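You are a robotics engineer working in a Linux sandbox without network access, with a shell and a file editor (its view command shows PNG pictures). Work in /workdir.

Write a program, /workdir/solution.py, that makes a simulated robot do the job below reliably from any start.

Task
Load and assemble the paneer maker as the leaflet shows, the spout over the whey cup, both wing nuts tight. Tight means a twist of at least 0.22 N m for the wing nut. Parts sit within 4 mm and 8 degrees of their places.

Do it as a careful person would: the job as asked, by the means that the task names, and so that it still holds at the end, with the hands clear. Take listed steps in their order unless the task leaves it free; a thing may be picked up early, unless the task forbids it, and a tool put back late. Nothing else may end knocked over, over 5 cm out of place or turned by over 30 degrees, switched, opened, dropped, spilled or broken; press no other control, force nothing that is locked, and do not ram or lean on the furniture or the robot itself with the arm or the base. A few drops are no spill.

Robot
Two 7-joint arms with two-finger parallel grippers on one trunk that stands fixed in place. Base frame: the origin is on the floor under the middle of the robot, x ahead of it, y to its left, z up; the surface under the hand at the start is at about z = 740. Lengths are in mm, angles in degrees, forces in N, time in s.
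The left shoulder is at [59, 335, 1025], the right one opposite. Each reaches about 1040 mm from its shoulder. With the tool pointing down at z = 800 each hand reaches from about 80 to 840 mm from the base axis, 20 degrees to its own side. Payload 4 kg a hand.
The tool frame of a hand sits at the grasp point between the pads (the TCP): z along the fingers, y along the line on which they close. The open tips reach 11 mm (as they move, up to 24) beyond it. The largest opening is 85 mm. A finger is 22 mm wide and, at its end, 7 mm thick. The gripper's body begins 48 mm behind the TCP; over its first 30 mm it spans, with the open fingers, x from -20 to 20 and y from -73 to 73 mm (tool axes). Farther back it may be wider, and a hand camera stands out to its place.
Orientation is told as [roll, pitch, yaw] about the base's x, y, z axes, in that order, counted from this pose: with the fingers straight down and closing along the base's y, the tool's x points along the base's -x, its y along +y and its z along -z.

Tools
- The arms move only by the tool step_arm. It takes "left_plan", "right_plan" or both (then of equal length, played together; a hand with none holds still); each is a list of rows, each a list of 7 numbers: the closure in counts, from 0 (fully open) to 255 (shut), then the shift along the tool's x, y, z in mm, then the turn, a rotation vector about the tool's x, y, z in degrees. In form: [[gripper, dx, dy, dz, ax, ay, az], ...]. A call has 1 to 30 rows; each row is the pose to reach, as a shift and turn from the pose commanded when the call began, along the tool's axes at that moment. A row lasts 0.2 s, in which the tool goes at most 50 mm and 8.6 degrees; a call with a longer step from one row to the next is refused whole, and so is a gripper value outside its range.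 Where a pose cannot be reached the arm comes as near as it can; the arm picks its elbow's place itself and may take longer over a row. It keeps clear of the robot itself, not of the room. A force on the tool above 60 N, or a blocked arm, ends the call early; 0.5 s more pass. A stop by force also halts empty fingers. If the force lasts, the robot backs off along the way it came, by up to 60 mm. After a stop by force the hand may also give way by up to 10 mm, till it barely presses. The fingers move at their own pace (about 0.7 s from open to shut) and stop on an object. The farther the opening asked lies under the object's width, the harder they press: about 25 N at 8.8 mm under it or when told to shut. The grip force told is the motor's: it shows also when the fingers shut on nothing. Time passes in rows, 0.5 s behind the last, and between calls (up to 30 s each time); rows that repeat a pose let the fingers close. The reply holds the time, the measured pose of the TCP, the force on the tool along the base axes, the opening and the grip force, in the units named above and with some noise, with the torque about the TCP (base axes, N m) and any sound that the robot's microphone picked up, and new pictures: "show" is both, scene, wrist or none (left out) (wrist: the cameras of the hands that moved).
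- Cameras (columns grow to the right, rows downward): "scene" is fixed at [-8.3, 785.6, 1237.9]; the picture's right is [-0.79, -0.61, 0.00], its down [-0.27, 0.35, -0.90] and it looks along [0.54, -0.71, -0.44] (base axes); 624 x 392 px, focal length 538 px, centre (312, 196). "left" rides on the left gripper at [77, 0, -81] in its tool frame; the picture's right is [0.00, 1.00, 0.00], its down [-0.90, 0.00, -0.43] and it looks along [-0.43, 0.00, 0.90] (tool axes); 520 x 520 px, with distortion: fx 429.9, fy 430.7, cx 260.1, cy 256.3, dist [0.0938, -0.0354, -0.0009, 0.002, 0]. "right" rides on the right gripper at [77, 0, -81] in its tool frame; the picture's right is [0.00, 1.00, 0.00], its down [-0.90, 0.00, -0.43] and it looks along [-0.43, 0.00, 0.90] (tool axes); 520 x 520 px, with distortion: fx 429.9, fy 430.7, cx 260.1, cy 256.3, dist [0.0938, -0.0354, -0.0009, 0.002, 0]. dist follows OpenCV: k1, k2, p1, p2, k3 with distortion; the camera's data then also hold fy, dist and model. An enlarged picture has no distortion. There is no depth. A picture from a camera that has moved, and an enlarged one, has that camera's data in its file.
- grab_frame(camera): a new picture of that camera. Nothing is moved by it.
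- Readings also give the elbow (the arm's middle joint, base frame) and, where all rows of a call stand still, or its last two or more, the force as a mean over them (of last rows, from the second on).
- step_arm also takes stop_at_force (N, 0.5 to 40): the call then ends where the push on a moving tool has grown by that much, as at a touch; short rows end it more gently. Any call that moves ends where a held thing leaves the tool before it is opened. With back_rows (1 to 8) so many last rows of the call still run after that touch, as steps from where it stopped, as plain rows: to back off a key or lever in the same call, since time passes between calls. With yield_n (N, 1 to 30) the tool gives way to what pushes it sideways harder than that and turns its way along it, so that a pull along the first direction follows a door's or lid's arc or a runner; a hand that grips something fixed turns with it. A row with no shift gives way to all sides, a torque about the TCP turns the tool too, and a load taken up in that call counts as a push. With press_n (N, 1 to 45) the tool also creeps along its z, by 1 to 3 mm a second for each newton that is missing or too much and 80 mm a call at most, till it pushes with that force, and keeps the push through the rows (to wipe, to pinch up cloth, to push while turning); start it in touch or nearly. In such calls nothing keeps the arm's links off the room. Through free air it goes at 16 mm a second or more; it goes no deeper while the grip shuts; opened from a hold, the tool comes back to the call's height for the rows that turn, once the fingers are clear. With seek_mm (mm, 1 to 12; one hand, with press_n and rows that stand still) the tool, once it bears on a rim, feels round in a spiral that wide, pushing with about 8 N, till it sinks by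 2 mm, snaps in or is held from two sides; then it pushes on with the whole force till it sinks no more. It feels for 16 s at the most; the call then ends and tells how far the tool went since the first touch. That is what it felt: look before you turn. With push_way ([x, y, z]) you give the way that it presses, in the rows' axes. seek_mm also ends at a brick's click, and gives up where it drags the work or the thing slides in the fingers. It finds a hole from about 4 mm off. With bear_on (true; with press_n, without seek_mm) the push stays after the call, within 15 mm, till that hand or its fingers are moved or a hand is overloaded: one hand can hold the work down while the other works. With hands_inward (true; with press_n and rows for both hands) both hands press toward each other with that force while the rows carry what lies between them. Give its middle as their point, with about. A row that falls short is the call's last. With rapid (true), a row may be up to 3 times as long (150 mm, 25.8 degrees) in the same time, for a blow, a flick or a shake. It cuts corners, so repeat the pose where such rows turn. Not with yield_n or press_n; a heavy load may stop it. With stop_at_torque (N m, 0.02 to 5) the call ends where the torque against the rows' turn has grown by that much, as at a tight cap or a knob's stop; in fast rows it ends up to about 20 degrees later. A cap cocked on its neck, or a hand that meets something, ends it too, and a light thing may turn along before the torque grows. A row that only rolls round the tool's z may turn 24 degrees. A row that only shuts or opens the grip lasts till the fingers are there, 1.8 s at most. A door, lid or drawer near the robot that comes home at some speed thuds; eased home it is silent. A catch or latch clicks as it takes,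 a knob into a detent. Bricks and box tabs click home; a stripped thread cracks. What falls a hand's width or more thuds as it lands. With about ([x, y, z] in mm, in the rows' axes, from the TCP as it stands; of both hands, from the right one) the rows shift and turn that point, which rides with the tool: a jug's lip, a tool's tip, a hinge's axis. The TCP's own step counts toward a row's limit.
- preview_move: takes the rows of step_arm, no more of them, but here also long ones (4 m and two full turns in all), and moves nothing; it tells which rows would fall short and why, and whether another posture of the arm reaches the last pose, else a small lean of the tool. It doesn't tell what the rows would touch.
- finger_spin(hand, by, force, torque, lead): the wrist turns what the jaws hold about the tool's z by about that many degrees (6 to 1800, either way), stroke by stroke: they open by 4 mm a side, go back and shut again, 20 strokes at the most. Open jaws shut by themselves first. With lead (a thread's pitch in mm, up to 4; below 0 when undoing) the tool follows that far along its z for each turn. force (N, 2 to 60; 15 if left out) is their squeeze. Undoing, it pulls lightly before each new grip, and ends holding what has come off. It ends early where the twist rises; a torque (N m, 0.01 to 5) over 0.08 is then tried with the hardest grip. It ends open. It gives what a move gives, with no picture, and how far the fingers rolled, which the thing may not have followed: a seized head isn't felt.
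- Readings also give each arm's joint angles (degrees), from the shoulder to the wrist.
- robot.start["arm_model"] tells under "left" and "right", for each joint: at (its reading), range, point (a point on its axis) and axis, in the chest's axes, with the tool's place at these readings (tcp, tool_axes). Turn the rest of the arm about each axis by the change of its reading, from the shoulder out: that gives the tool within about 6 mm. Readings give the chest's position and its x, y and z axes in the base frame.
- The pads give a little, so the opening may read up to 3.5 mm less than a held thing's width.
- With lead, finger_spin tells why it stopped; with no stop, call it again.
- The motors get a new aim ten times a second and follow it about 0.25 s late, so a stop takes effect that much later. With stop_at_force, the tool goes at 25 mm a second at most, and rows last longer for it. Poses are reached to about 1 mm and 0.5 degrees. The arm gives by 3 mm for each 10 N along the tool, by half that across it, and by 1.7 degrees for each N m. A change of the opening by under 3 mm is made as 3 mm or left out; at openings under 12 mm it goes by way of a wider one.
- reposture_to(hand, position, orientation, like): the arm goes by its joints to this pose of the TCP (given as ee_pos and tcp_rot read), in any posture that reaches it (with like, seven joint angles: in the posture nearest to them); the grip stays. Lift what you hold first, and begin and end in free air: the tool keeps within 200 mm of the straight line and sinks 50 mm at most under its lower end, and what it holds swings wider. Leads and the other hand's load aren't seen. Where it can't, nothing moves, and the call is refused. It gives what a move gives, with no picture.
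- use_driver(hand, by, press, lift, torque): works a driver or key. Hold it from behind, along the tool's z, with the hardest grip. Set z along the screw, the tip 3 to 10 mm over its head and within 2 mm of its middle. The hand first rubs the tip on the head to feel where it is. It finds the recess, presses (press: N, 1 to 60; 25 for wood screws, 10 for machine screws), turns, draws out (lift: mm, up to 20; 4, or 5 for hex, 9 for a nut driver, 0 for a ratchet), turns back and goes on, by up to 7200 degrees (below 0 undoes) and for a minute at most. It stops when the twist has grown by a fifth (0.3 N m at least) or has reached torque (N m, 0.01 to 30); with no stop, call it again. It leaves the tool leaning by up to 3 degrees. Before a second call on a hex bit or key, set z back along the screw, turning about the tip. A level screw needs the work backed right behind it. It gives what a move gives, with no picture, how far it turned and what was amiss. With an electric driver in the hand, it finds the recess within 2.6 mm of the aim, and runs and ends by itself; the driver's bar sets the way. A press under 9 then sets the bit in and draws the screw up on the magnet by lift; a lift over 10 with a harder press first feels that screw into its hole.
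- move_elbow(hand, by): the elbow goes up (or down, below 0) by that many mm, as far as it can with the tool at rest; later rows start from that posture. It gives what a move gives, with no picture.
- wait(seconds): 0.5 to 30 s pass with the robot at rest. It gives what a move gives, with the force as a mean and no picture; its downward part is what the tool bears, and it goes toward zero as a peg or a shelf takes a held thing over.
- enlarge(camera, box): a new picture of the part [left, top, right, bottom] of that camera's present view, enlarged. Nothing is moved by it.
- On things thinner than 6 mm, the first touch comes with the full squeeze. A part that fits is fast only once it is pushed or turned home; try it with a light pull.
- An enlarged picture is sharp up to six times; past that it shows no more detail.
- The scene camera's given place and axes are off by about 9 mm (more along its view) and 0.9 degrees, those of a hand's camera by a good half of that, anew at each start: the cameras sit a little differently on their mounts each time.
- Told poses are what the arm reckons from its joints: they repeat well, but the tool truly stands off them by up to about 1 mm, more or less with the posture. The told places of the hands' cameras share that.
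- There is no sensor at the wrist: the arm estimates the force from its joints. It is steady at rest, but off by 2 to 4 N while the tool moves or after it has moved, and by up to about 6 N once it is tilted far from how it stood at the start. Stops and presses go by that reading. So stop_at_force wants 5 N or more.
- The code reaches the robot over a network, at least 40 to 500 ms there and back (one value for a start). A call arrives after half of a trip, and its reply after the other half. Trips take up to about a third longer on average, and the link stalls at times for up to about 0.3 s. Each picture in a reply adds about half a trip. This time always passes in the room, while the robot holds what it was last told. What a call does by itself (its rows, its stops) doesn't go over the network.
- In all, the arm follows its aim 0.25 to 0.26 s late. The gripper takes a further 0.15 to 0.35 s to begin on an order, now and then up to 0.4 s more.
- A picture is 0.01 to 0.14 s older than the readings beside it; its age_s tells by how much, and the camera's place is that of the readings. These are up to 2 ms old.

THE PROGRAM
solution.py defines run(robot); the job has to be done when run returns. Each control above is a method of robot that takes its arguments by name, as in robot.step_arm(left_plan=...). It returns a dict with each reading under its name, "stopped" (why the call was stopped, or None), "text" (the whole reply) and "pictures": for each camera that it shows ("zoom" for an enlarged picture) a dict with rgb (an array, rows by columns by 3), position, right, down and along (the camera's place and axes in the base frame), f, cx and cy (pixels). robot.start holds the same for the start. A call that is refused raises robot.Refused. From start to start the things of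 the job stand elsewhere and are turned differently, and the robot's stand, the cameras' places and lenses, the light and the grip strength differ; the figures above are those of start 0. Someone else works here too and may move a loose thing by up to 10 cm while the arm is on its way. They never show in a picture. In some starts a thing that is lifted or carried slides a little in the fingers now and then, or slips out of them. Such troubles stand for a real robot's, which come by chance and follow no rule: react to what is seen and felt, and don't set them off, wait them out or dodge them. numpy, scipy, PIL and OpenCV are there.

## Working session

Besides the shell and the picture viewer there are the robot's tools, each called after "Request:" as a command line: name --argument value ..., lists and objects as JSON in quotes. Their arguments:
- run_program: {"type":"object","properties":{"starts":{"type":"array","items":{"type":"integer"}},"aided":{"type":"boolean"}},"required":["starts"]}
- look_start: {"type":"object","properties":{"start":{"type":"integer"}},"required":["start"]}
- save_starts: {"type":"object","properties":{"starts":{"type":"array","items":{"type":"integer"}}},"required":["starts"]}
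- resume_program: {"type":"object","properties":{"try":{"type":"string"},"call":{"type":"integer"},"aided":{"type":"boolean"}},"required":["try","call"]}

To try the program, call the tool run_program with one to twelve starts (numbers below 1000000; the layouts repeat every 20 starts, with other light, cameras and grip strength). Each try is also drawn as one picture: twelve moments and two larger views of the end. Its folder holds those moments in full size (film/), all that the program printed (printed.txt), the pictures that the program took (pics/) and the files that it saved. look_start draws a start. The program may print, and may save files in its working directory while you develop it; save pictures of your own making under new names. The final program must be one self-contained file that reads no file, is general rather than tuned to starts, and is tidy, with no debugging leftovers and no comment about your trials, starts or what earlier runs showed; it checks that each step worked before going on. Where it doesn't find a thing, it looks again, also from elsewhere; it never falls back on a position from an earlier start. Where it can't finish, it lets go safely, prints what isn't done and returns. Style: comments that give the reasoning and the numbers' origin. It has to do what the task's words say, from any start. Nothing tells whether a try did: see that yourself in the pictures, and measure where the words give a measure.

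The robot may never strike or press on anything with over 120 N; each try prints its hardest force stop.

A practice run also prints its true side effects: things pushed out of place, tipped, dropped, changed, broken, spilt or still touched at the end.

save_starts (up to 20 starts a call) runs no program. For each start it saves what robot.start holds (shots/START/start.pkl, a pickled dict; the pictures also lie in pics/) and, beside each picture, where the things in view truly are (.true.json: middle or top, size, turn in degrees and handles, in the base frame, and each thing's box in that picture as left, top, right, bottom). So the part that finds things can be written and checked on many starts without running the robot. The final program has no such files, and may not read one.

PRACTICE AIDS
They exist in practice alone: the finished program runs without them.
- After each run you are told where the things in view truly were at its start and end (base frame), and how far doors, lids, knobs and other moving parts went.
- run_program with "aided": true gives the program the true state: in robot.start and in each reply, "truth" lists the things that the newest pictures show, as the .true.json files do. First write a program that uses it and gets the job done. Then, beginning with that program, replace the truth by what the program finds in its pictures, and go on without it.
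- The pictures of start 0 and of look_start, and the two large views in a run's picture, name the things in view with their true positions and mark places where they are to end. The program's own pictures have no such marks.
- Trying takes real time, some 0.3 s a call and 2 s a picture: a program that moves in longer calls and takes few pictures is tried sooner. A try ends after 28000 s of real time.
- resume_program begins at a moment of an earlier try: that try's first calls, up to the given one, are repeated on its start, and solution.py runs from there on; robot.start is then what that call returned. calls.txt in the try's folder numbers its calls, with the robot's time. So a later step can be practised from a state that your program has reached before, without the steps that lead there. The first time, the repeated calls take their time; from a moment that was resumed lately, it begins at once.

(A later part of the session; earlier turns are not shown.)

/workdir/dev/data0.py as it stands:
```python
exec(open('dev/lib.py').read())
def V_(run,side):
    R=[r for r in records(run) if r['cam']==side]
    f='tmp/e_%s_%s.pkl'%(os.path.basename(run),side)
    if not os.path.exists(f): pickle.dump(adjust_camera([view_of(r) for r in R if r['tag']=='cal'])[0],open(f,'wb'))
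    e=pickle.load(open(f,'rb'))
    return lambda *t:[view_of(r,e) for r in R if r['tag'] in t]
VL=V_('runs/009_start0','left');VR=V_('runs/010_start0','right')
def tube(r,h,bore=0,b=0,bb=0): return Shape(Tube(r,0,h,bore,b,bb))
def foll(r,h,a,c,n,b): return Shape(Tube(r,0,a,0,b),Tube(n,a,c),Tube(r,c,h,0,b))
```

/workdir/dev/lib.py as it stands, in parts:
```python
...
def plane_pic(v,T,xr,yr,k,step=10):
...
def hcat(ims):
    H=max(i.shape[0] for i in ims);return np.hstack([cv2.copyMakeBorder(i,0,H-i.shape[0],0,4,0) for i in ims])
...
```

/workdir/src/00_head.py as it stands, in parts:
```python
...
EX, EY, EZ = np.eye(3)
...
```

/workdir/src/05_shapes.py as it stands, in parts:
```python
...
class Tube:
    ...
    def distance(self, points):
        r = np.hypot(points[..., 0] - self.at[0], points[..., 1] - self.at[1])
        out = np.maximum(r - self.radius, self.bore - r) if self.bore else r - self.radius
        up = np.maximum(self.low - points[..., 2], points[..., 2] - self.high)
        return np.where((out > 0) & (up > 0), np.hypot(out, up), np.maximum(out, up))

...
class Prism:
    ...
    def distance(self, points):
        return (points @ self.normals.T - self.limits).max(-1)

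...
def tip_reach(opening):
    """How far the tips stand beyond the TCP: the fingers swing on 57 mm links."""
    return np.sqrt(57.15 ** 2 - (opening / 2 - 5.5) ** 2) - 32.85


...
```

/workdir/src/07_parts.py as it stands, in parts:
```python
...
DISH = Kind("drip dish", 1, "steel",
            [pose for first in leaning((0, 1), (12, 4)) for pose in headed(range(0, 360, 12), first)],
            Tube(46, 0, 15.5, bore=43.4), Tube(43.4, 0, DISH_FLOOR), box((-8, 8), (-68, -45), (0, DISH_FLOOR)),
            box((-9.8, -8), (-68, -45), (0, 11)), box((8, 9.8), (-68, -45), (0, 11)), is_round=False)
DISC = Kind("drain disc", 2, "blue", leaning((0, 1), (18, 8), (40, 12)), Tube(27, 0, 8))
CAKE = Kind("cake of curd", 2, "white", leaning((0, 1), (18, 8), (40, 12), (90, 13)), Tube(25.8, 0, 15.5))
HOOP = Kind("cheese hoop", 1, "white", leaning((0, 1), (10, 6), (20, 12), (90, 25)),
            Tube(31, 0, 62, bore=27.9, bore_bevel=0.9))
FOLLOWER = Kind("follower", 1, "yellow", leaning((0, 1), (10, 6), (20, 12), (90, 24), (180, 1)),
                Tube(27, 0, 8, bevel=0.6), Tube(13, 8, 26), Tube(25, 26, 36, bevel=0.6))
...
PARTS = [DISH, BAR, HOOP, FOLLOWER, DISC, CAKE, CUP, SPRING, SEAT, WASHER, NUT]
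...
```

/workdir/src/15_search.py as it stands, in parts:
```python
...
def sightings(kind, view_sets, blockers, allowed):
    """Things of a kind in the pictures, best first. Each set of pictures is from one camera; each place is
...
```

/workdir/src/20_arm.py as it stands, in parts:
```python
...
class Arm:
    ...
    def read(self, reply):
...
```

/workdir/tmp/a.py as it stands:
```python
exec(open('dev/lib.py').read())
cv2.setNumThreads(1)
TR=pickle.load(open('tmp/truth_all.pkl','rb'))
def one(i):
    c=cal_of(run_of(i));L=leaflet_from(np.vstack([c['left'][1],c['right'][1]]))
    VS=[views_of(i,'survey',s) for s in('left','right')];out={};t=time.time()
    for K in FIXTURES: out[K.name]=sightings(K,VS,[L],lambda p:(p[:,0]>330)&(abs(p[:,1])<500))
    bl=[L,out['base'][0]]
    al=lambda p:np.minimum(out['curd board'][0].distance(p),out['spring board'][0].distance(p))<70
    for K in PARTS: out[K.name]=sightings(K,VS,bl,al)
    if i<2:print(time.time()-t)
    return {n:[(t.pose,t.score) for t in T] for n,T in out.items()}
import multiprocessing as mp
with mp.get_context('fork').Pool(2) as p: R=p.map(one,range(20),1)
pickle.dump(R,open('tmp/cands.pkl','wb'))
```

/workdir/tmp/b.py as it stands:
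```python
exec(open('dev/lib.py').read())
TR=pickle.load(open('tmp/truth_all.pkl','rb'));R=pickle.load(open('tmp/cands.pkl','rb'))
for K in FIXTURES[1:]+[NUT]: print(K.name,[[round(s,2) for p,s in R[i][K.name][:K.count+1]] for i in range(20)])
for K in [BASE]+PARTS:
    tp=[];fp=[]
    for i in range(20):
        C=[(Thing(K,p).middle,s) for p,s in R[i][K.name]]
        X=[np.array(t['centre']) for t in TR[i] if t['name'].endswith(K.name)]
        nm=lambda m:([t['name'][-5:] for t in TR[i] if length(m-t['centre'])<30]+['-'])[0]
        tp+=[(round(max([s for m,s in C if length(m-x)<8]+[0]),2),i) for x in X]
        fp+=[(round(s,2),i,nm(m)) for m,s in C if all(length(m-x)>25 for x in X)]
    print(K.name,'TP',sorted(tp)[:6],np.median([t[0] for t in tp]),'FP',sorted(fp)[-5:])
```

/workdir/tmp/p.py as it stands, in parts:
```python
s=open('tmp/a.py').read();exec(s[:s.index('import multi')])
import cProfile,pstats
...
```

```bash
cd /workdir && python3 - <<'E'
s=open('tmp/a.py').read()
s=s.replace("for K in PARTS: out[K.name]=sightings(K,VS,bl,al)","""for K in PARTS:
        k=int(K not in(DISH,HOOP,FOLLOWER,DISC,CAKE));b=out[['curd board','spring board'][k]][0]
        out[K.name]=sightings(K,VS[k:k+1],bl,lambda p:b.distance(p)<70)""")
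open('tmp/a.py','w').write(s)
E
export OMP_NUM_THREADS=1 OPENBLAS_NUM_THREADS=1; time python3 tmp/a.py; python3 tmp/b.py; python3 tmp/c.py >/dev/null
```

```text
20.297654628753662
curd board [[0.39, 0.13], [0.38, 0.11], [0.34, 0.12], [0.31, 0.26], [0.5, 0.12], [0.36, 0.1], [0.41, 0.11], [0.35, 0.18], [0.31, 0.11], [0.39, 0.12], [0.37, 0.11], [0.33, 0.1], [0.36, 0.14], [0.35, 0.14], [0.38, 0.38], [0.4, 0.2], [0.43, 0.2], [0.43, 0.16], [0.34, 0.09], [0.33, 0.09]]
spring board [[0.38, 0.14], [0.57, 0.24], [0.54, 0.27], [0.61, 0.4], [0.44, 0.28], [0.52, 0.29], [0.53, 0.24], [0.53, 0.23], [0.6, 0.6], [0.56, 0.19], [0.58, 0.29], [0.56, 0.14], [0.47, 0.37], [0.44, 0.22], [0.62, 0.62], [0.44, 0.21], [0.59, 0.35], [0.47, 0.18], [0.56, 0.18], [0.51, 0.18]]
wing nut [[0.63, 0.59, 0.3], [0.58, 0.56, 0.22], [0.44, 0.35, 0.2], [0.57, 0.57, 0.31], [0.55, 0.38, 0.22], [0.61, 0.46, 0.18], [0.62, 0.37, 0.35], [0.61, 0.53, 0.2], [0.53, 0.43, 0.19], [0.57, 0.25, 0.19], [0.51, 0.5, 0.16], [0.51, 0.48, 0.23], [0.55, 0.29, 0.2], [0.54, 0.54, 0.17], [0.54, 0.53, 0.2], [0.59, 0.22, 0.2], [0.24, 0.17, 0.17], [0.57, 0.23, 0.21], [0.62, 0.51, 0.24], [0.62, 0.36, 0.23]]
base TP [(0.45, 10), (0.46, 1), (0.46, 8), (0.48, 13), (0.49, 2), (0.49, 5)] 0.55 FP [(0.16, 9, '-'), (0.18, 12, '-'), (0.22, 5, '-'), (0.22, 8, '-'), (0.24, 11, '-')]
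drip dish TP [(0, 11), (0.38, 2), (0.41, 1), (0.42, 6), (0.42, 8), (0.42, 18)] 0.45 FP [(0.16, 16, ' hoop'), (0.16, 19, ' hoop'), (0.19, 6, ' hoop'), (0.22, 6, ' hoop'), (0.29, 1, ' dish')]
press bar TP [(0, 11), (0, 17), (0.5, 19), (0.58, 16), (0.59, 2), (0.61, 5)] 0.695 FP [(0.32, 11, '-'), (0.32, 12, '-'), (0.35, 4, '-'), (0.36, 3, '-'), (0.37, 12, '-')]
cheese hoop TP [(0.44, 11), (0.44, 16), (0.45, 14), (0.46, 10), (0.49, 1), (0.49, 3)] 0.53 FP [(0.23, 15, '-'), (0.26, 4, ' curd'), (0.35, 13, '-'), (0.36, 2, '-'), (0.41, 19, '-')]
follower TP [(0.41, 5), (0.51, 6), (0.52, 2), (0.54, 4), (0.57, 14), (0.6, 18)] 0.63 FP [(0.04, 8, '-'), (0.04, 19, '-'), (0.07, 10, 'lower'), (0.11, 1, '-'), (0.13, 8, '-')]
drain disc TP [(0.57, 13), (0.6, 10), (0.62, 17), (0.65, 2), (0.66, 19), (0.73, 2)] 0.8 FP [(0.07, 9, ' disc'), (0.08, 16, ' disc'), (0.1, 7, ' disc'), (0.14, 16, '-'), (0.17, 5, ' disc')]
cake of curd TP [(0.56, 19), (0.58, 19), (0.6, 2), (0.6, 8), (0.6, 11), (0.61, 17)] 0.685 FP [(0.35, 4, ' hoop'), (0.36, 11, 'lower'), (0.41, 10, '-'), (0.44, 2, 'lower'), (0.51, 2, 'lower')]
whey cup TP [(0, 14), (0.34, 1), (0.46, 8), (0.46, 9), (0.46, 18), (0.47, 2)] 0.5 FP [(0.42, 13, '-'), (0.43, 0, '-'), (0.43, 15, '-'), (0.47, 14, '-'), (0.55, 16, '-')]
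press spring TP [(0, 2), (0.31, 5), (0.32, 8), (0.34, 18), (0.35, 5), (0.35, 12)] 0.445 FP []
spring seat TP [(0, 0), (0, 12), (0, 16), (0, 16), (0, 19), (0.33, 5)] 0.665 FP [(0.27, 19, '-'), (0.3, 6, '-'), (0.33, 13, '-'), (0.4, 1, '-'), (0.45, 8, '-')]
thick washer TP [(0, 2), (0.2, 4), (0.35, 14), (0.37, 14), (0.44, 7), (0.55, 7)] 0.685 FP [(0.28, 8, '-'), (0.29, 19, '-'), (0.32, 19, '-'), (0.33, 11, '-'), (0.36, 1, '-')]
wing nut TP [(0.31, 3), (0.57, 3)] 0.43999999999999995 FP [(0.61, 7, '-'), (0.62, 6, '-'), (0.62, 18, '-'), (0.62, 19, '-'), (0.63, 0, '-')]
real	2m49.200s
user	4m59.775s
sys	0m3.560s
```

View /workdir/tmp/a.png

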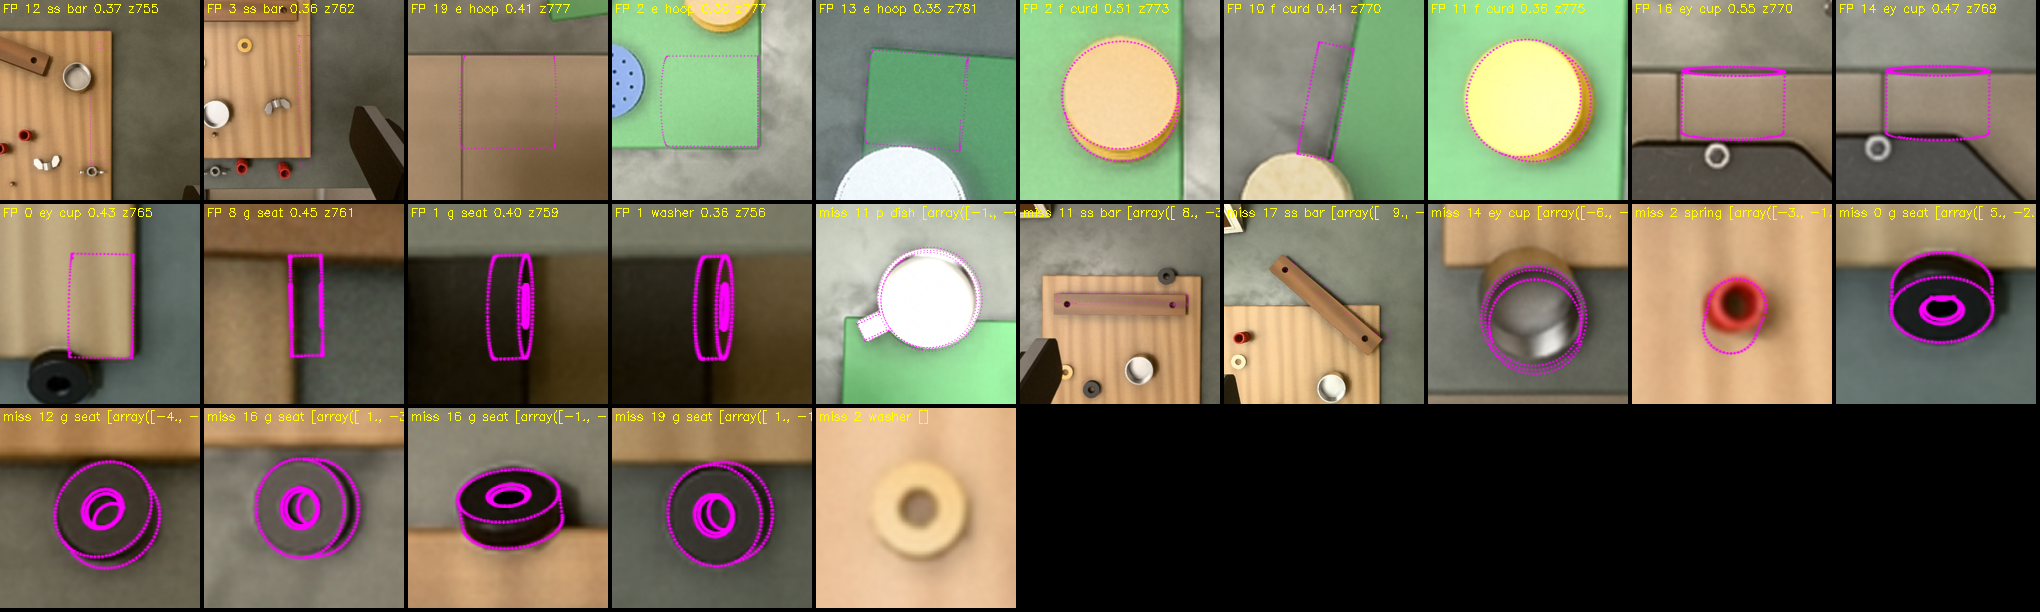

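```bash
cd /workdir
cat > tmp/d.py <<'E'
exec(open('dev/data0.py').read())
V=VR('fingers');ims=[]
for v in (V[2],V[5]):
    for x in (7.5,11):
        P=np.eye(4);P[:3,:3]=np.column_stack([EY,EZ,EX]);P[0,3]=x;P[1,3]=v.opening/2;P[2,3]=tip_reach(v.opening)
        v.rgb=(255*(v.rgb/255.)**.7).astype('u1')
        ims.append(plane_pic(v,v.tool@P,(-8,36),(-60,6),8,5))
cv2.imwrite('tmp/a.png',hcat(ims))
E
python3 tmp/d.py
```

```text
(no output)
```

View /workdir/tmp/a.png

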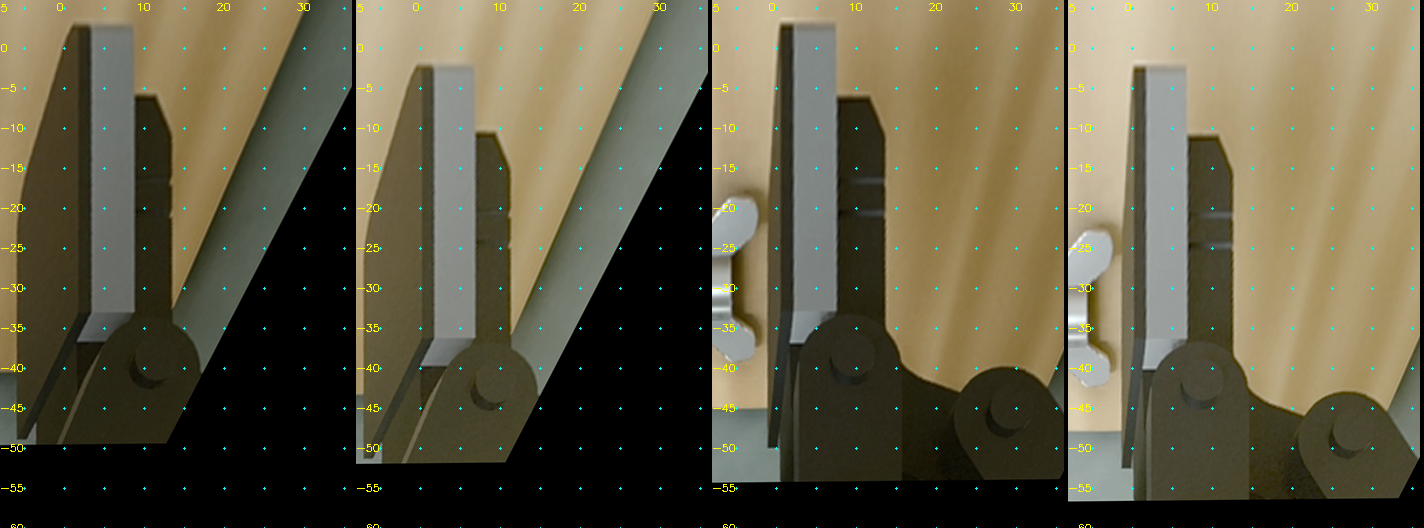

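```bash
cd /workdir && ls && cat build.sh && wc -l src/*.py dev/*.py && cat src/00_head.py src/05_shapes.py
```

```text
__pycache__
build.sh
dev
pics
runs
shots
solution.py
src
start0
tmp
#!/bin/bash
# build.sh [dev files...]
cd /workdir; cat src/*.py "$@" > solution.py; python3 -m py_compile solution.py
   83 src/00_head.py
  183 src/05_shapes.py
   86 src/07_parts.py
  165 src/10_view.py
  118 src/15_search.py
  130 src/20_arm.py
  126 src/30_calib.py
   63 dev/cal0.py
   10 dev/data0.py
   68 dev/lib.py
   44 dev/mini.py
   28 dev/rec.py
   16 dev/t1.py
   26 dev/t2.py
   29 dev/t3.py
   20 dev/x0.py
   29 dev/x1.py
   17 dev/x2.py
 1241 total
"""Load and assemble the paneer maker."""
import functools
import itertools

import cv2
import numpy as np
from scipy.optimize import least_squares
from scipy.spatial.transform import Rotation

# ---------------------------------------------------------------- poses
# Poses are 4 x 4 matrices; lengths are in mm and angles in degrees.

EX, EY, EZ = np.eye(3)


class Setback(Exception):
    """A step did not work out; the caller looks again and has another go."""


def unit(v):
    v = np.asarray(v, float)
    return v / np.maximum(np.linalg.norm(v, axis=-1, keepdims=True), 1e-9)


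def length(v):
    return float(np.linalg.norm(v))


def angle_between(a, b):
    return float(np.degrees(np.arccos(np.clip(unit(a) @ unit(b), -1, 1))))


def shift(*xyz):
    pose = np.eye(4)
    pose[:3, 3] = np.ravel(xyz)
    return pose


def turn(vector):
    """The pose that turns by a rotation vector."""
    pose = np.eye(4)
    pose[:3, :3] = cv2.Rodrigues(np.radians(np.asarray(vector, float)))[0]
    return pose


def turn_vector(pose):
    return Rotation.from_matrix(pose[..., :3, :3]).as_rotvec(degrees=True)


def inverse(pose):
    return np.linalg.inv(pose)


def carry(pose, points):
    """Points of a pose's own frame, told in the outer frame."""
    return np.asarray(points, float) @ pose[:3, :3].T + pose[:3, 3]


def swing(a, b):
    """The shortest rotation vector that takes direction a to direction b."""
    return unit(np.cross(a, b)) * angle_between(a, b)


def turned_about(point, vector):
    return shift(point) @ turn(vector) @ shift(-np.asarray(point, float))


def heading(v):
    return float(np.degrees(np.arctan2(v[1], v[0])))


def level(degrees):
    """The level unit vectors with these headings."""
    a = np.radians(degrees)
    return np.stack([np.cos(a), np.sin(a), np.zeros_like(a)], -1)


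def tilt_of(pose):
    return angle_between(pose[:3, 2], EZ)


FINGERS_DOWN = np.diag([-1.0, 1.0, -1.0, 1.0])


# ---------------------------------------------------------------- solids
# A solid tells its edges as seen from an eye, which lines of sight it blocks, how far points
# are from it, and points on its skin.

GRAZE = 0.35      # a line of sight may cut this deep into a solid and still count as free


class Tube:
    """A cylinder along z, hollow if it has a bore, with bevelled rims."""

    def __init__(self, radius, low, high, bore=0.0, bevel=0.0, bore_bevel=0.0, at=(0, 0)):
        self.radius, self.low, self.high, self.bore = radius, low, high, bore
        self.at = np.array([*at, 0.0])
        self.slack = GRAZE + max(bevel, bore_bevel) / 2
        self.side = (low + bevel, high - bevel)
        rims = []     # radius, height, and the slopes (0: outward, 90: upward) of the faces that meet there
        for z, up in ((high, 1), (low, -1)):
            rims += ([(radius - bevel, z, 90 * up, 45 * up), (radius, z - up * bevel, 45 * up, 0)]
                     if bevel else [(radius, z, 90 * up, 0)])
            if bore:
                rims += ([(bore + bore_bevel, z, 90 * up, 135 * up), (bore, z - up * bore_bevel, 135 * up, 180)]
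                         if bore_bevel else [(bore, z, 90 * up, 180)])
        self.rims = np.array(rims, float)

    def edges(self, eye, step, outline_only):
        eye = eye - self.at
        out = level(np.linspace(0, 360, max(10, int(6.3 * self.radius / step)), endpoint=False))
        r, z, *slopes = self.rims.T[:, :, None, None]
        points = r * out + z * EZ
        one, other = (((np.cos(s) * out + np.sin(s) * EZ) * (eye - points)).sum(-1) > 0 for s in np.radians(slopes))
        facing = one ^ other if outline_only else one | other
        points, ways = points[facing], np.broadcast_to(np.cross(EZ, out), points.shape)[facing]
        if length(eye[:2]) > 1.5 * self.radius:       # the two outlines of the side
            aside = np.degrees(np.arccos(self.radius / length(eye[:2])))
            heights = np.arange(self.side[0] + step / 2, self.side[1], step * length(eye) / length(eye[:2]))
            sides = (self.radius * level(heading(eye) + np.array([[aside], [-aside]]))
                     + heights[:, None] * EZ).reshape(-1, 3)
            points, ways = np.vstack([points, sides]), np.vstack([ways, np.tile(EZ, (len(sides), 1))])
        return points + self.at, ways

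    def blocks(self, points, eye):
        start, ray = points - self.at, eye - points + 1e-9
        ends = (np.array([[self.low + self.slack], [self.high - self.slack]]) - start[:, 2]) / ray[:, 2]
        a, b = (ray[:, :2] ** 2).sum(1), (start[:, :2] * ray[:, :2]).sum(1)
        c = (start[:, :2] ** 2).sum(1)
        half = np.sqrt(np.maximum(b * b - a * (c - (self.radius - self.slack) ** 2), 0))
        enter = np.maximum(np.maximum(ends.min(0), (-b - half) / a), 0)
        leave = np.minimum(np.minimum(ends.max(0), (-b + half) / a), 1)
        widest = np.maximum(*[a * t * t + 2 * b * t + c for t in (enter, leave)])
        return (enter < leave) & (widest > (self.bore + self.slack) ** 2 * bool(self.bore))

    def distance(self, points):
        r = np.hypot(points[..., 0] - self.at[0], points[..., 1] - self.at[1])
        out = np.maximum(r - self.radius, self.bore - r) if self.bore else r - self.radius
        up = np.maximum(self.low - points[..., 2], points[..., 2] - self.high)
        return np.where((out > 0) & (up > 0), np.hypot(out, up), np.maximum(out, up))

    def skin(self, step):
        rings = [(self.radius, z) for z in spaced(self.low, self.high, step)]
        rings += [(r, z) for r in spaced(self.bore, self.radius, 2 * step)[:-1] for z in (self.low, self.high)]
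        return np.vstack([r * level(np.linspace(0, 360, max(8, int(6.3 * r / step)), endpoint=False)) + z * EZ
                          for r, z in rings]) + self.at


def spaced(a, b, step):
    """Evenly spaced values or points from a to b, at most a step apart."""
    return np.linspace(a, b, int(np.ceil(length(np.subtract(b, a)) / step)) + 1)


class Prism:
    """A convex outline (anticlockwise) drawn out along z, then put at a pose."""

    def __init__(self, outline, low, high, pose=np.eye(4)):
        count = len(outline)
        below, above = (carry(pose, np.column_stack([outline, np.full(count, z)])) for z in (low, high))
        self.corners = np.vstack([below, above])
        up = pose[:3, 2]
        self.normals = np.vstack([unit(np.cross(np.roll(below, -1, 0) - below, up)), -up, up])
        self.limits = (self.normals * np.vstack([below, below[0], above[0]])).sum(1)
        self.lines = []      # the two ends of each edge, and the two faces that meet there
        for i in range(count):
            j = (i + 1) % count
            self.lines += [(below[i], below[j], i, count), (above[i], above[j], i, count + 1),
                           (below[j], above[j], i, j)]
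        self.samples = {}

    def edges(self, eye, step, outline_only):
        if step not in self.samples:
            rows = []
            for a, b, *faces in self.lines:
                marks = spaced(a, b, step)
                rows += [(*point, *unit(b - a), *faces) for point in (marks[1:] + marks[:-1]) / 2]
            self.samples[step] = np.array(rows)
        rows = self.samples[step]
        one, other = (self.normals @ eye > self.limits)[rows[:, 6:].astype(int)].T
        rows = rows[one ^ other if outline_only else one | other]
        return rows[:, :3], rows[:, 3:6]

    def blocks(self, points, eye):
        rate = (eye - points) @ self.normals.T + 1e-9
        crossing = (self.limits - GRAZE - points @ self.normals.T) / rate
        return np.where(rate < 0, crossing, 0).max(1) < np.where(rate > 0, crossing, 1).min(1)

    def distance(self, points):
        return (points @ self.normals.T - self.limits).max(-1)

    def skin(self, step):
        return np.vstack([spaced(a, b, step) for a, b, *_ in self.lines])


def box(x, y, z, pose=np.eye(4)):
    (x0, x1), (y0, y1) = sorted(x), sorted(y)
    return Prism([(x0, y0), (x1, y0), (x1, y1), (x0, y1)], *sorted(z), pose)


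class Shape:
    """A rigid thing made of solids."""

    def __init__(self, *solids, outline_only=False):
        self.solids, self.outline_only = solids, outline_only

    def skin(self):
        return np.vstack([solid.skin(4.0) for solid in self.solids])

    def middle(self):
        return (self.skin.min(0) + self.skin.max(0)) / 2

    def radius(self):
        return np.linalg.norm(self.skin - self.middle, axis=1).max()

    def step(self):
        """The spacing of edge points: 1 mm on a washer, 6 mm on the base."""
        return self.radius ** 0.75 / 7

    def edges(self, eye):
        """Points on the edges that the eye sees, and the edges' directions."""
        away = eye - self.middle       # to save time, eyes within a few degrees see the same edges
        return self.edges_from(*np.round(unit(away) * 16).tolist(), round(4 * np.log(length(away))))

    @functools.lru_cache(20000)
    def edges_from(self, x, y, z, far):
        eye = self.middle + unit([x, y, z]) * np.exp(far / 4)
        points, ways = map(np.vstack, zip(*[solid.edges(eye, self.step, self.outline_only) for solid in self.solids]))
        free = ~self.blocks(points, eye)
        return points[free].astype(np.float32), ways[free].astype(np.float32)

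    def blocks(self, points, eye):
        return np.any([solid.blocks(points, eye) for solid in self.solids], 0)

    def distance(self, points):
        return np.min([solid.distance(points) for solid in self.solids], 0)


# ---------------------------------------------------------------- the hand's shape (tool frame)

def tip_reach(opening):
    """How far the tips stand beyond the TCP: the fingers swing on 57 mm links."""
    return np.sqrt(57.15 ** 2 - (opening / 2 - 5.5) ** 2) - 32.85


@functools.cache
def fingers(opening):
    half, tip = opening / 2, tip_reach(opening)
    return Shape(*[box((-wide, wide), (side * (half + near), side * (half + far)), (tip - back, tip - front))
                   for side in (-1, 1)
                   for wide, near, far, front, back in ((11, 0, 7.5, 0, 38), (8, 7, 15, 7, 40), (19.5, 2, 31, 37, 62))])


@functools.cache
def hand(opening):
    return Shape(*fingers(opening).solids,
                 box((-20, 20), (-74, 74), (-100, -46)),                          # knuckles and palm
                 Tube(40, -140, -80), Tube(48, -360, -135),                       # body, wrist
                 box((-16, 16), (-16, 16), (-28, 3), MOUNT),                      # camera
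                 box((30, 75), (-10, 10), (-125, -90)),                           # its bracket
                 box((30, 88), (-47, 47), (-170, -135)),                          # the wrist's own camera
                 box((-59, -30), (-19, 19), (-120, -70)))                         # the box at the back
```

```bash
cd /workdir && cat src/07_parts.py src/10_view.py
```

```text
# ---------------------------------------------------------------- the paneer maker
# Sizes as measured on the parts. Each has its origin in the middle of its underside, z up.

SLAB_TOP, PEDESTAL_TOP, SHOULDER_TOP, POST_TOP = 20.0, 50.0, 138.0, 212.0
PEDESTAL_AT, RING_AT = np.array([0.0, 26.0]), np.array([0.0, -57.5])
POSTS_AT = np.array([[80.0, 26.0], [-80.0, 26.0]])
DISH_FLOOR, PITCH = 3.5, 1.25

TABLE, BOARD_TOP = 740.0, 750.0
POST_TIP = Shape(Tube(4, -27, 0, bevel=1))
WING = np.array([(7.3, 3), (14, 3.8), (19.8, 11.5), (19.3, 17.6), (17.2, 19.7), (12.6, 19.4), (7.3, 11)])


def leaning(*rings):
    """Orientations of a round part: for each (tilt, count), so many directions of that tilt."""
    return [turn(tilt * way) for tilt, count in rings for way in level(np.arange(count) * 360 / count)]


def headed(headings, first=np.eye(4)):
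    return [turn(a * EZ) @ first for a in headings]


class Kind:
    """A kind of thing: its shape, how many there are, its colour and the ways in which it may lie."""

    def __init__(self, name, count, colour, rests, *solids, is_round=True):
        self.name, self.count, self.colour, self.rests, self.is_round = name, count, colour, rests, is_round
        self.shape = Shape(*solids, outline_only=colour == "red")


BASE = Kind("base", 1, "wood", headed(range(0, 360, 5)),
            box((-105, 105), (-95, 95), (0, SLAB_TOP)),
            Tube(53.8, SLAB_TOP, PEDESTAL_TOP, bevel=0.6, at=PEDESTAL_AT),
            Tube(25.5, SLAB_TOP, SLAB_TOP + 6, bore=22.6, at=RING_AT),
            *[Tube(2.6, PEDESTAL_TOP, PEDESTAL_TOP + 8.5, at=PEDESTAL_AT + 49.8 * level(a)[:2])
              for a in (45, 135, 225, 315)],
            *[Tube(7, SLAB_TOP, SHOULDER_TOP, at=at) for at in POSTS_AT],
            *[Tube(4, SHOULDER_TOP, POST_TOP, bevel=1, at=at) for at in POSTS_AT], is_round=False)
CURD_BOARD = Kind("curd board", 1, "green", headed(range(-24, 25, 3)),
                  box((-140, 140), (-125, 125), (0, 10)), is_round=False)
SPRING_BOARD = Kind("spring board", 1, "wood", CURD_BOARD.rests, *CURD_BOARD.shape.solids,
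                    *[Tube(3.3, 10, 22, at=(-100, y)) for y in (30, 85)], is_round=False)
CUP = Kind("whey cup", 1, "steel", leaning((0, 1), (18, 8), (90, 24), (180, 1)),
           Tube(20.5, 0, 24.5, bore=18.9), Tube(18.9, 0, 2))
DISH = Kind("drip dish", 1, "steel",
            [pose for first in leaning((0, 1), (12, 4)) for pose in headed(range(0, 360, 12), first)],
            Tube(46, 0, 15.5, bore=43.4), Tube(43.4, 0, DISH_FLOOR), box((-8, 8), (-68, -45), (0, DISH_FLOOR)),
            box((-9.8, -8), (-68, -45), (0, 11)), box((8, 9.8), (-68, -45), (0, 11)), is_round=False)
DISC = Kind("drain disc", 2, "blue", leaning((0, 1), (18, 8), (40, 12)), Tube(27, 0, 8))
CAKE = Kind("cake of curd", 2, "white", leaning((0, 1), (18, 8), (40, 12), (90, 13)), Tube(25.8, 0, 15.5))
HOOP = Kind("cheese hoop", 1, "white", leaning((0, 1), (10, 6), (20, 12), (90, 25)),
            Tube(31, 0, 62, bore=27.9, bore_bevel=0.9))
FOLLOWER = Kind("follower", 1, "yellow", leaning((0, 1), (10, 6), (20, 12), (90, 24), (180, 1)),
                Tube(27, 0, 8, bevel=0.6), Tube(13, 8, 26), Tube(25, 26, 36, bevel=0.6))
BAR = Kind("press bar", 1, "wood", headed(range(0, 180, 4)) + headed(range(0, 180, 4), turn(90 * EX)),
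           box((-100, 100), (-16, 16), (0, 14)), *[Tube(4.7, 0, 14, at=(x, 0)) for x in (-80, 80)], is_round=False)
SEAT = Kind("spring seat", 2, "black", leaning((0, 1), (25, 8), (42, 12), (60, 16), (90, 9)),
            Tube(13, 0, 8, bore=4.6, bore_bevel=0.8))
SPRING = Kind("press spring", 2, "red", leaning((0, 1), (25, 6), (65, 12), (90, 15)), Tube(9, 0, 30, bevel=1))
WASHER = Kind("thick washer", 2, "brass", SEAT.rests, Tube(11.5, 0, 5, bore=4.6, bore_bevel=0.5))
NUT = Kind("wing nut", 2, "steel", headed(range(0, 180, 12)) + headed(range(0, 360, 12), turn(90 * EX)),
           Tube(7.7, 0, 11.5, bore=4.2, bore_bevel=0.8),
           *[Prism(WING, -1.8, 1.8, turn(a * EZ) @ turn(90 * EX)) for a in (0, 180)], is_round=False)
LEAFLET = Kind("leaflet", 1, "white", [], box((-222, 222), (0, 312), (-3, 0)), is_round=False)
FIXTURES = [BASE, CURD_BOARD, SPRING_BOARD]
PARTS = [DISH, BAR, HOOP, FOLLOWER, DISC, CAKE, CUP, SPRING, SEAT, WASHER, NUT]


class Thing:
    """A thing of some kind at a pose."""

    def __init__(self, kind, pose, score=0.0):
        self.kind, self.shape, self.pose, self.score = kind, kind.shape, pose, score

    @property
    def middle(self):
        return carry(self.pose, self.shape.middle)

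    @property
    def skin(self):
        return carry(self.pose, self.shape.skin)

    def distance(self, points):
        return self.shape.distance(carry(inverse(self.pose), points))

# ---------------------------------------------------------------- pictures

# The told place of a hand's camera in the tool frame (axes: right, down, along).
MOUNT = shift(77, 0, -81) @ turn(-25.5 * EY) @ turn(90 * EZ)
FOCAL, FRAME = 430.0, 520


class View:
    """An undistorted picture of a hand's camera with the poses of camera and tool."""

    def __init__(self, picture, opening, error):
        self.told = np.eye(4)
        self.told[:3] = np.column_stack([picture[k] for k in ("right", "down", "along", "position")])
        self.tool = self.told @ inverse(MOUNT)
        self.opening = opening
        self.told_focal = float(picture["f"])
        self.centre = np.array([picture["cx"], picture["cy"]]) - 0.5     # told from the pixels' corner
        self.rgb = np.ascontiguousarray(picture["rgb"], np.uint8)
        self.fields = {}
        self.correct(error)

    def correct(self, error):
        """Apply the camera's own error: shift (mm), turn (degrees), focal length (per cent)."""
        self.pose = self.told @ shift(error[:3]) @ turn(error[3:6])
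        self.eye = self.pose[:3, 3]
        self.focal = self.told_focal * (1 + error[6] / 100)

    def project(self, points):
        local = (np.asarray(points, float) - self.eye) @ self.pose[:3, :3]
        return local[..., :2] / np.maximum(local[..., 2:], 1.0) * self.focal + self.centre

    def rays(self, pixels):
        flat = (np.asarray(pixels, float) - self.centre) / self.focal
        return unit(np.concatenate([flat, np.ones_like(flat[..., :1])], -1) @ self.pose[:3, :3].T)

    def at_height(self, pixels, z):
        rays = self.rays(pixels)
        return self.eye + rays * (z - self.eye[2]) / np.minimum(rays[..., 2:], -1e-3)

    def scale_at(self, point):
        """Pixels to the millimetre at this point."""
        return self.focal / max((point - self.eye) @ self.pose[:3, 2], 1.0)

    def tints(self):
        """Logarithms of red to green, of blue to green and of the brightness to the picture's median."""
        r, g, b = np.moveaxis(np.log(cv2.GaussianBlur(self.rgb.astype(np.float32), (0, 0), 0.8) + 8), -1, 0)
        return np.dstack([r - g, b - g, g - np.median(g[:340])])

    def edge_field(self, shape):
        """The colour gradient's products xx, xy, yy; a step of one per cent in brightness gives 1.
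        A spring is all edges, so it is matched by the outline round its red coils."""
        if shape.outline_only not in self.fields:
            picture = self.red_hulls() if shape.outline_only else self.rgb
            smooth = cv2.GaussianBlur(np.log(picture.astype(np.float32) + 30), (0, 0), 1.1)
            gx, gy = (cv2.Sobel(smooth, -1, *order, scale=36) for order in ((1, 0), (0, 1)))
            self.fields[shape.outline_only] = np.dstack([(gx * gx).mean(2), (gx * gy).mean(2), (gy * gy).mean(2)])
        return self.fields[shape.outline_only]

    def red_hulls(self):
        red = (COLOURS["red"](*np.moveaxis(self.tints, -1, 0)) > 0.5).astype(np.uint8)
        gap = int(self.focal / 110) | 1       # bridges the gaps between the coils
        red = cv2.morphologyEx(red, cv2.MORPH_CLOSE, np.ones((gap, gap), np.uint8))
        hulls = np.zeros_like(self.rgb)
        for contour in cv2.findContours(red, cv2.RETR_EXTERNAL, cv2.CHAIN_APPROX_SIMPLE)[0]:
            cv2.fillConvexPoly(hulls, cv2.convexHull(contour), (20, 20, 20))
        return hulls

    def shows(self, points, others=()):
        """Which points are in the picture, hidden neither by the fingers nor by other things."""
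        pixels = self.project(points)
        shown = ((pixels > 2) & (pixels < FRAME - 3)).all(-1)
        for shape, pose in [(fingers(round(self.opening)), self.tool), *[(t.shape, t.pose) for t in others]]:
            back = inverse(pose)
            shown &= ~shape.blocks(carry(back, points), carry(back, self.eye))
        return shown


def ramp(x, zero, one):
    return np.clip((x - zero) / (one - zero), 0, 1)


# How well tints suit a colour, from 0 to 1. The bounds are wide, as the cameras' casts differ.
COLOURS = dict(
    red=lambda r, b, light: ramp(r + 0.6 * b, 0.45, 0.75),
    green=lambda r, b, light: ramp(r, -0.1, -0.25) * ramp(b, -0.1, -0.25),
    blue=lambda r, b, light: ramp(b, 0.08, 0.2),
    yellow=lambda r, b, light: ramp(b, -0.25, -0.5) * ramp(r, -0.05, 0.05),
    brass=lambda r, b, light: np.maximum(ramp(b + r, -0.2, -0.45), ramp(light, 0.3, 0.5)) * ramp(r, -0.1, 0),
    wood=lambda r, b, light: ramp(r, 0.05, 0.2),
    white=lambda r, b, light: ramp(b, -0.55, -0.35) * ramp(b, 0.2, 0.1) * ramp(light, -0.6, -0.2),
    black=lambda r, b, light: ramp(light, 0.3, 0) * ramp(b, -0.8, -0.5) * ramp(r, 0.5, 0.3),
    steel=lambda r, b, light: ramp(b, -0.6, -0.3) * ramp(b, 0.25, 0.15) * ramp(np.abs(r), 0.35, 0.2))


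def sample(image, pixels):
    pixels = np.asarray(pixels, np.float32)
    return cv2.remap(image, pixels[..., 0], pixels[..., 1], cv2.INTER_LINEAR)


# ---------------------------------------------------------------- fitting shapes to pictures

def distinct(pixels, along, spacing):
    """The indices of edge points, less those that fall on top of others."""
    keys = np.round(np.column_stack([pixels / spacing, np.abs(along[:, 0])])).astype(int) @ (1 << 24, 2, 1)
    return np.sort(np.unique(keys, return_index=True)[1])


def edge_matches(shape, pose, view, reach, others):
    """For each visible edge point: how it moves across itself with the pose (mm per mm or degree, about the
    shape's middle), the offsets (mm) and strengths (0 to 1) of the edges near it, and its direction."""
    points, ways = shape.edges(carry(inverse(pose), view.eye))
    points, ways = carry(pose, points), ways @ pose[:3, :3].T
    across = np.cross(ways, unit(points - view.eye))
    pixels = view.project(points)
    along = unit(view.project(points + 0.1 * ways) - pixels)
    keep = np.flatnonzero(view.shows(points, others) & (np.linalg.norm(across, axis=1) > 0.3))
    if not len(keep):
        return np.zeros((0, 6)), np.zeros((0, 4)), np.zeros((0, 4)), np.zeros((0, 2))
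    keep = keep[distinct(pixels[keep], along[keep], max(2.0, 0.4 * shape.step * view.scale_at(points[0])))]
    points, across, pixels, along = points[keep], unit(across[keep]), pixels[keep], along[keep]
    normal = along[:, ::-1] * [-1, 1]
    scale = 10 * ((view.project(points + 0.1 * across) - pixels) * normal).sum(1)
    span = int(reach * np.abs(scale).mean()) + 4
    steps = np.arange(-span, span + 1)
    xx, xy, yy = np.moveaxis(sample(view.edge_field(shape), pixels[:, None] + steps[:, None] * normal[:, None]), -1, 0)
    nx, ny = normal.T[:, :, None]
    square = xx * nx * nx + 2 * xy * nx * ny + yy * ny * ny
    slope = np.sqrt(np.maximum(square - 4 * (xx + yy - square), 0))     # only edges that run the same way
    before, here, after = slope[:, :-2], slope[:, 1:-1], slope[:, 2:]
    peaks = here * (here >= before) * (here > after)
    places = steps[1:-1] + (after - before) / (2 * np.maximum(2 * here - before - after, 1e-6)) * (peaks > 0)
    best = np.argsort(-peaks, 1)[:, :4]
    peaks, places = np.take_along_axis(peaks, best, 1), np.take_along_axis(places, best, 1)
    motion = np.hstack([across, np.radians(np.cross(points - carry(pose, shape.middle), across))])
    return motion, places / scale[:, None], peaks ** 2 / (peaks ** 2 + 7.0 ** 2), along     # grain gives about 2


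def fit(shape, pose, views, reach=3.0, spread=(10, 10, 10, 20, 20, 20), axes=np.eye(3), others=()):
    """Move a shape till its edges lie on those of the pictures; the search narrows from reach (mm).

    spread says how far the pose may be off, along and about the axes. Returns the pose and its score: the
    share of the visible edges that the pictures bear out. Edges of one direction alone score nothing."""
    finest = max(0.2, 0.8 / max(view.scale_at(carry(pose, shape.middle)) for view in views))
    frame = np.kron(np.eye(2), axes)
    stiffness = frame @ np.diag(1 / np.square(spread, dtype=float)) @ frame.T
    gone = np.zeros(6)
    widest = max(reach / 2, finest)
    for width in np.r_[np.geomspace(widest, finest, int(2 + 2 * np.log(widest / finest))), finest]:
        motion, places, strength, along = map(np.concatenate, zip(*[
            edge_matches(shape, pose, view, 2.2 * width, others) for view in views]))
        if len(motion) < 12:
            return pose, 0.0
        change, rows = np.zeros(6), np.arange(len(motion))
        for _ in range(4):
            weights = strength * np.exp(-0.5 * ((places - (motion @ change)[:, None]) / width) ** 2)
            nearest = weights.argmax(1)
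            # Neighbouring points err alike, so all of them count as thirty.
            weighted = motion.T * weights[rows, nearest] * 30 / (len(motion) * width ** 2)
            change = np.linalg.solve(weighted @ motion + stiffness, weighted @ places[rows, nearest] - stiffness @ gone)
        gone += change
        pose = shift(change[:3]) @ turned_about(carry(pose, shape.middle), change[3:]) @ pose
    borne_out, wanted = (abs(np.linalg.det(along.T * w @ along)) for w in (weights.max(1), 1))
    return pose, float(np.sqrt(borne_out / (wanted + 1e-6)))
```

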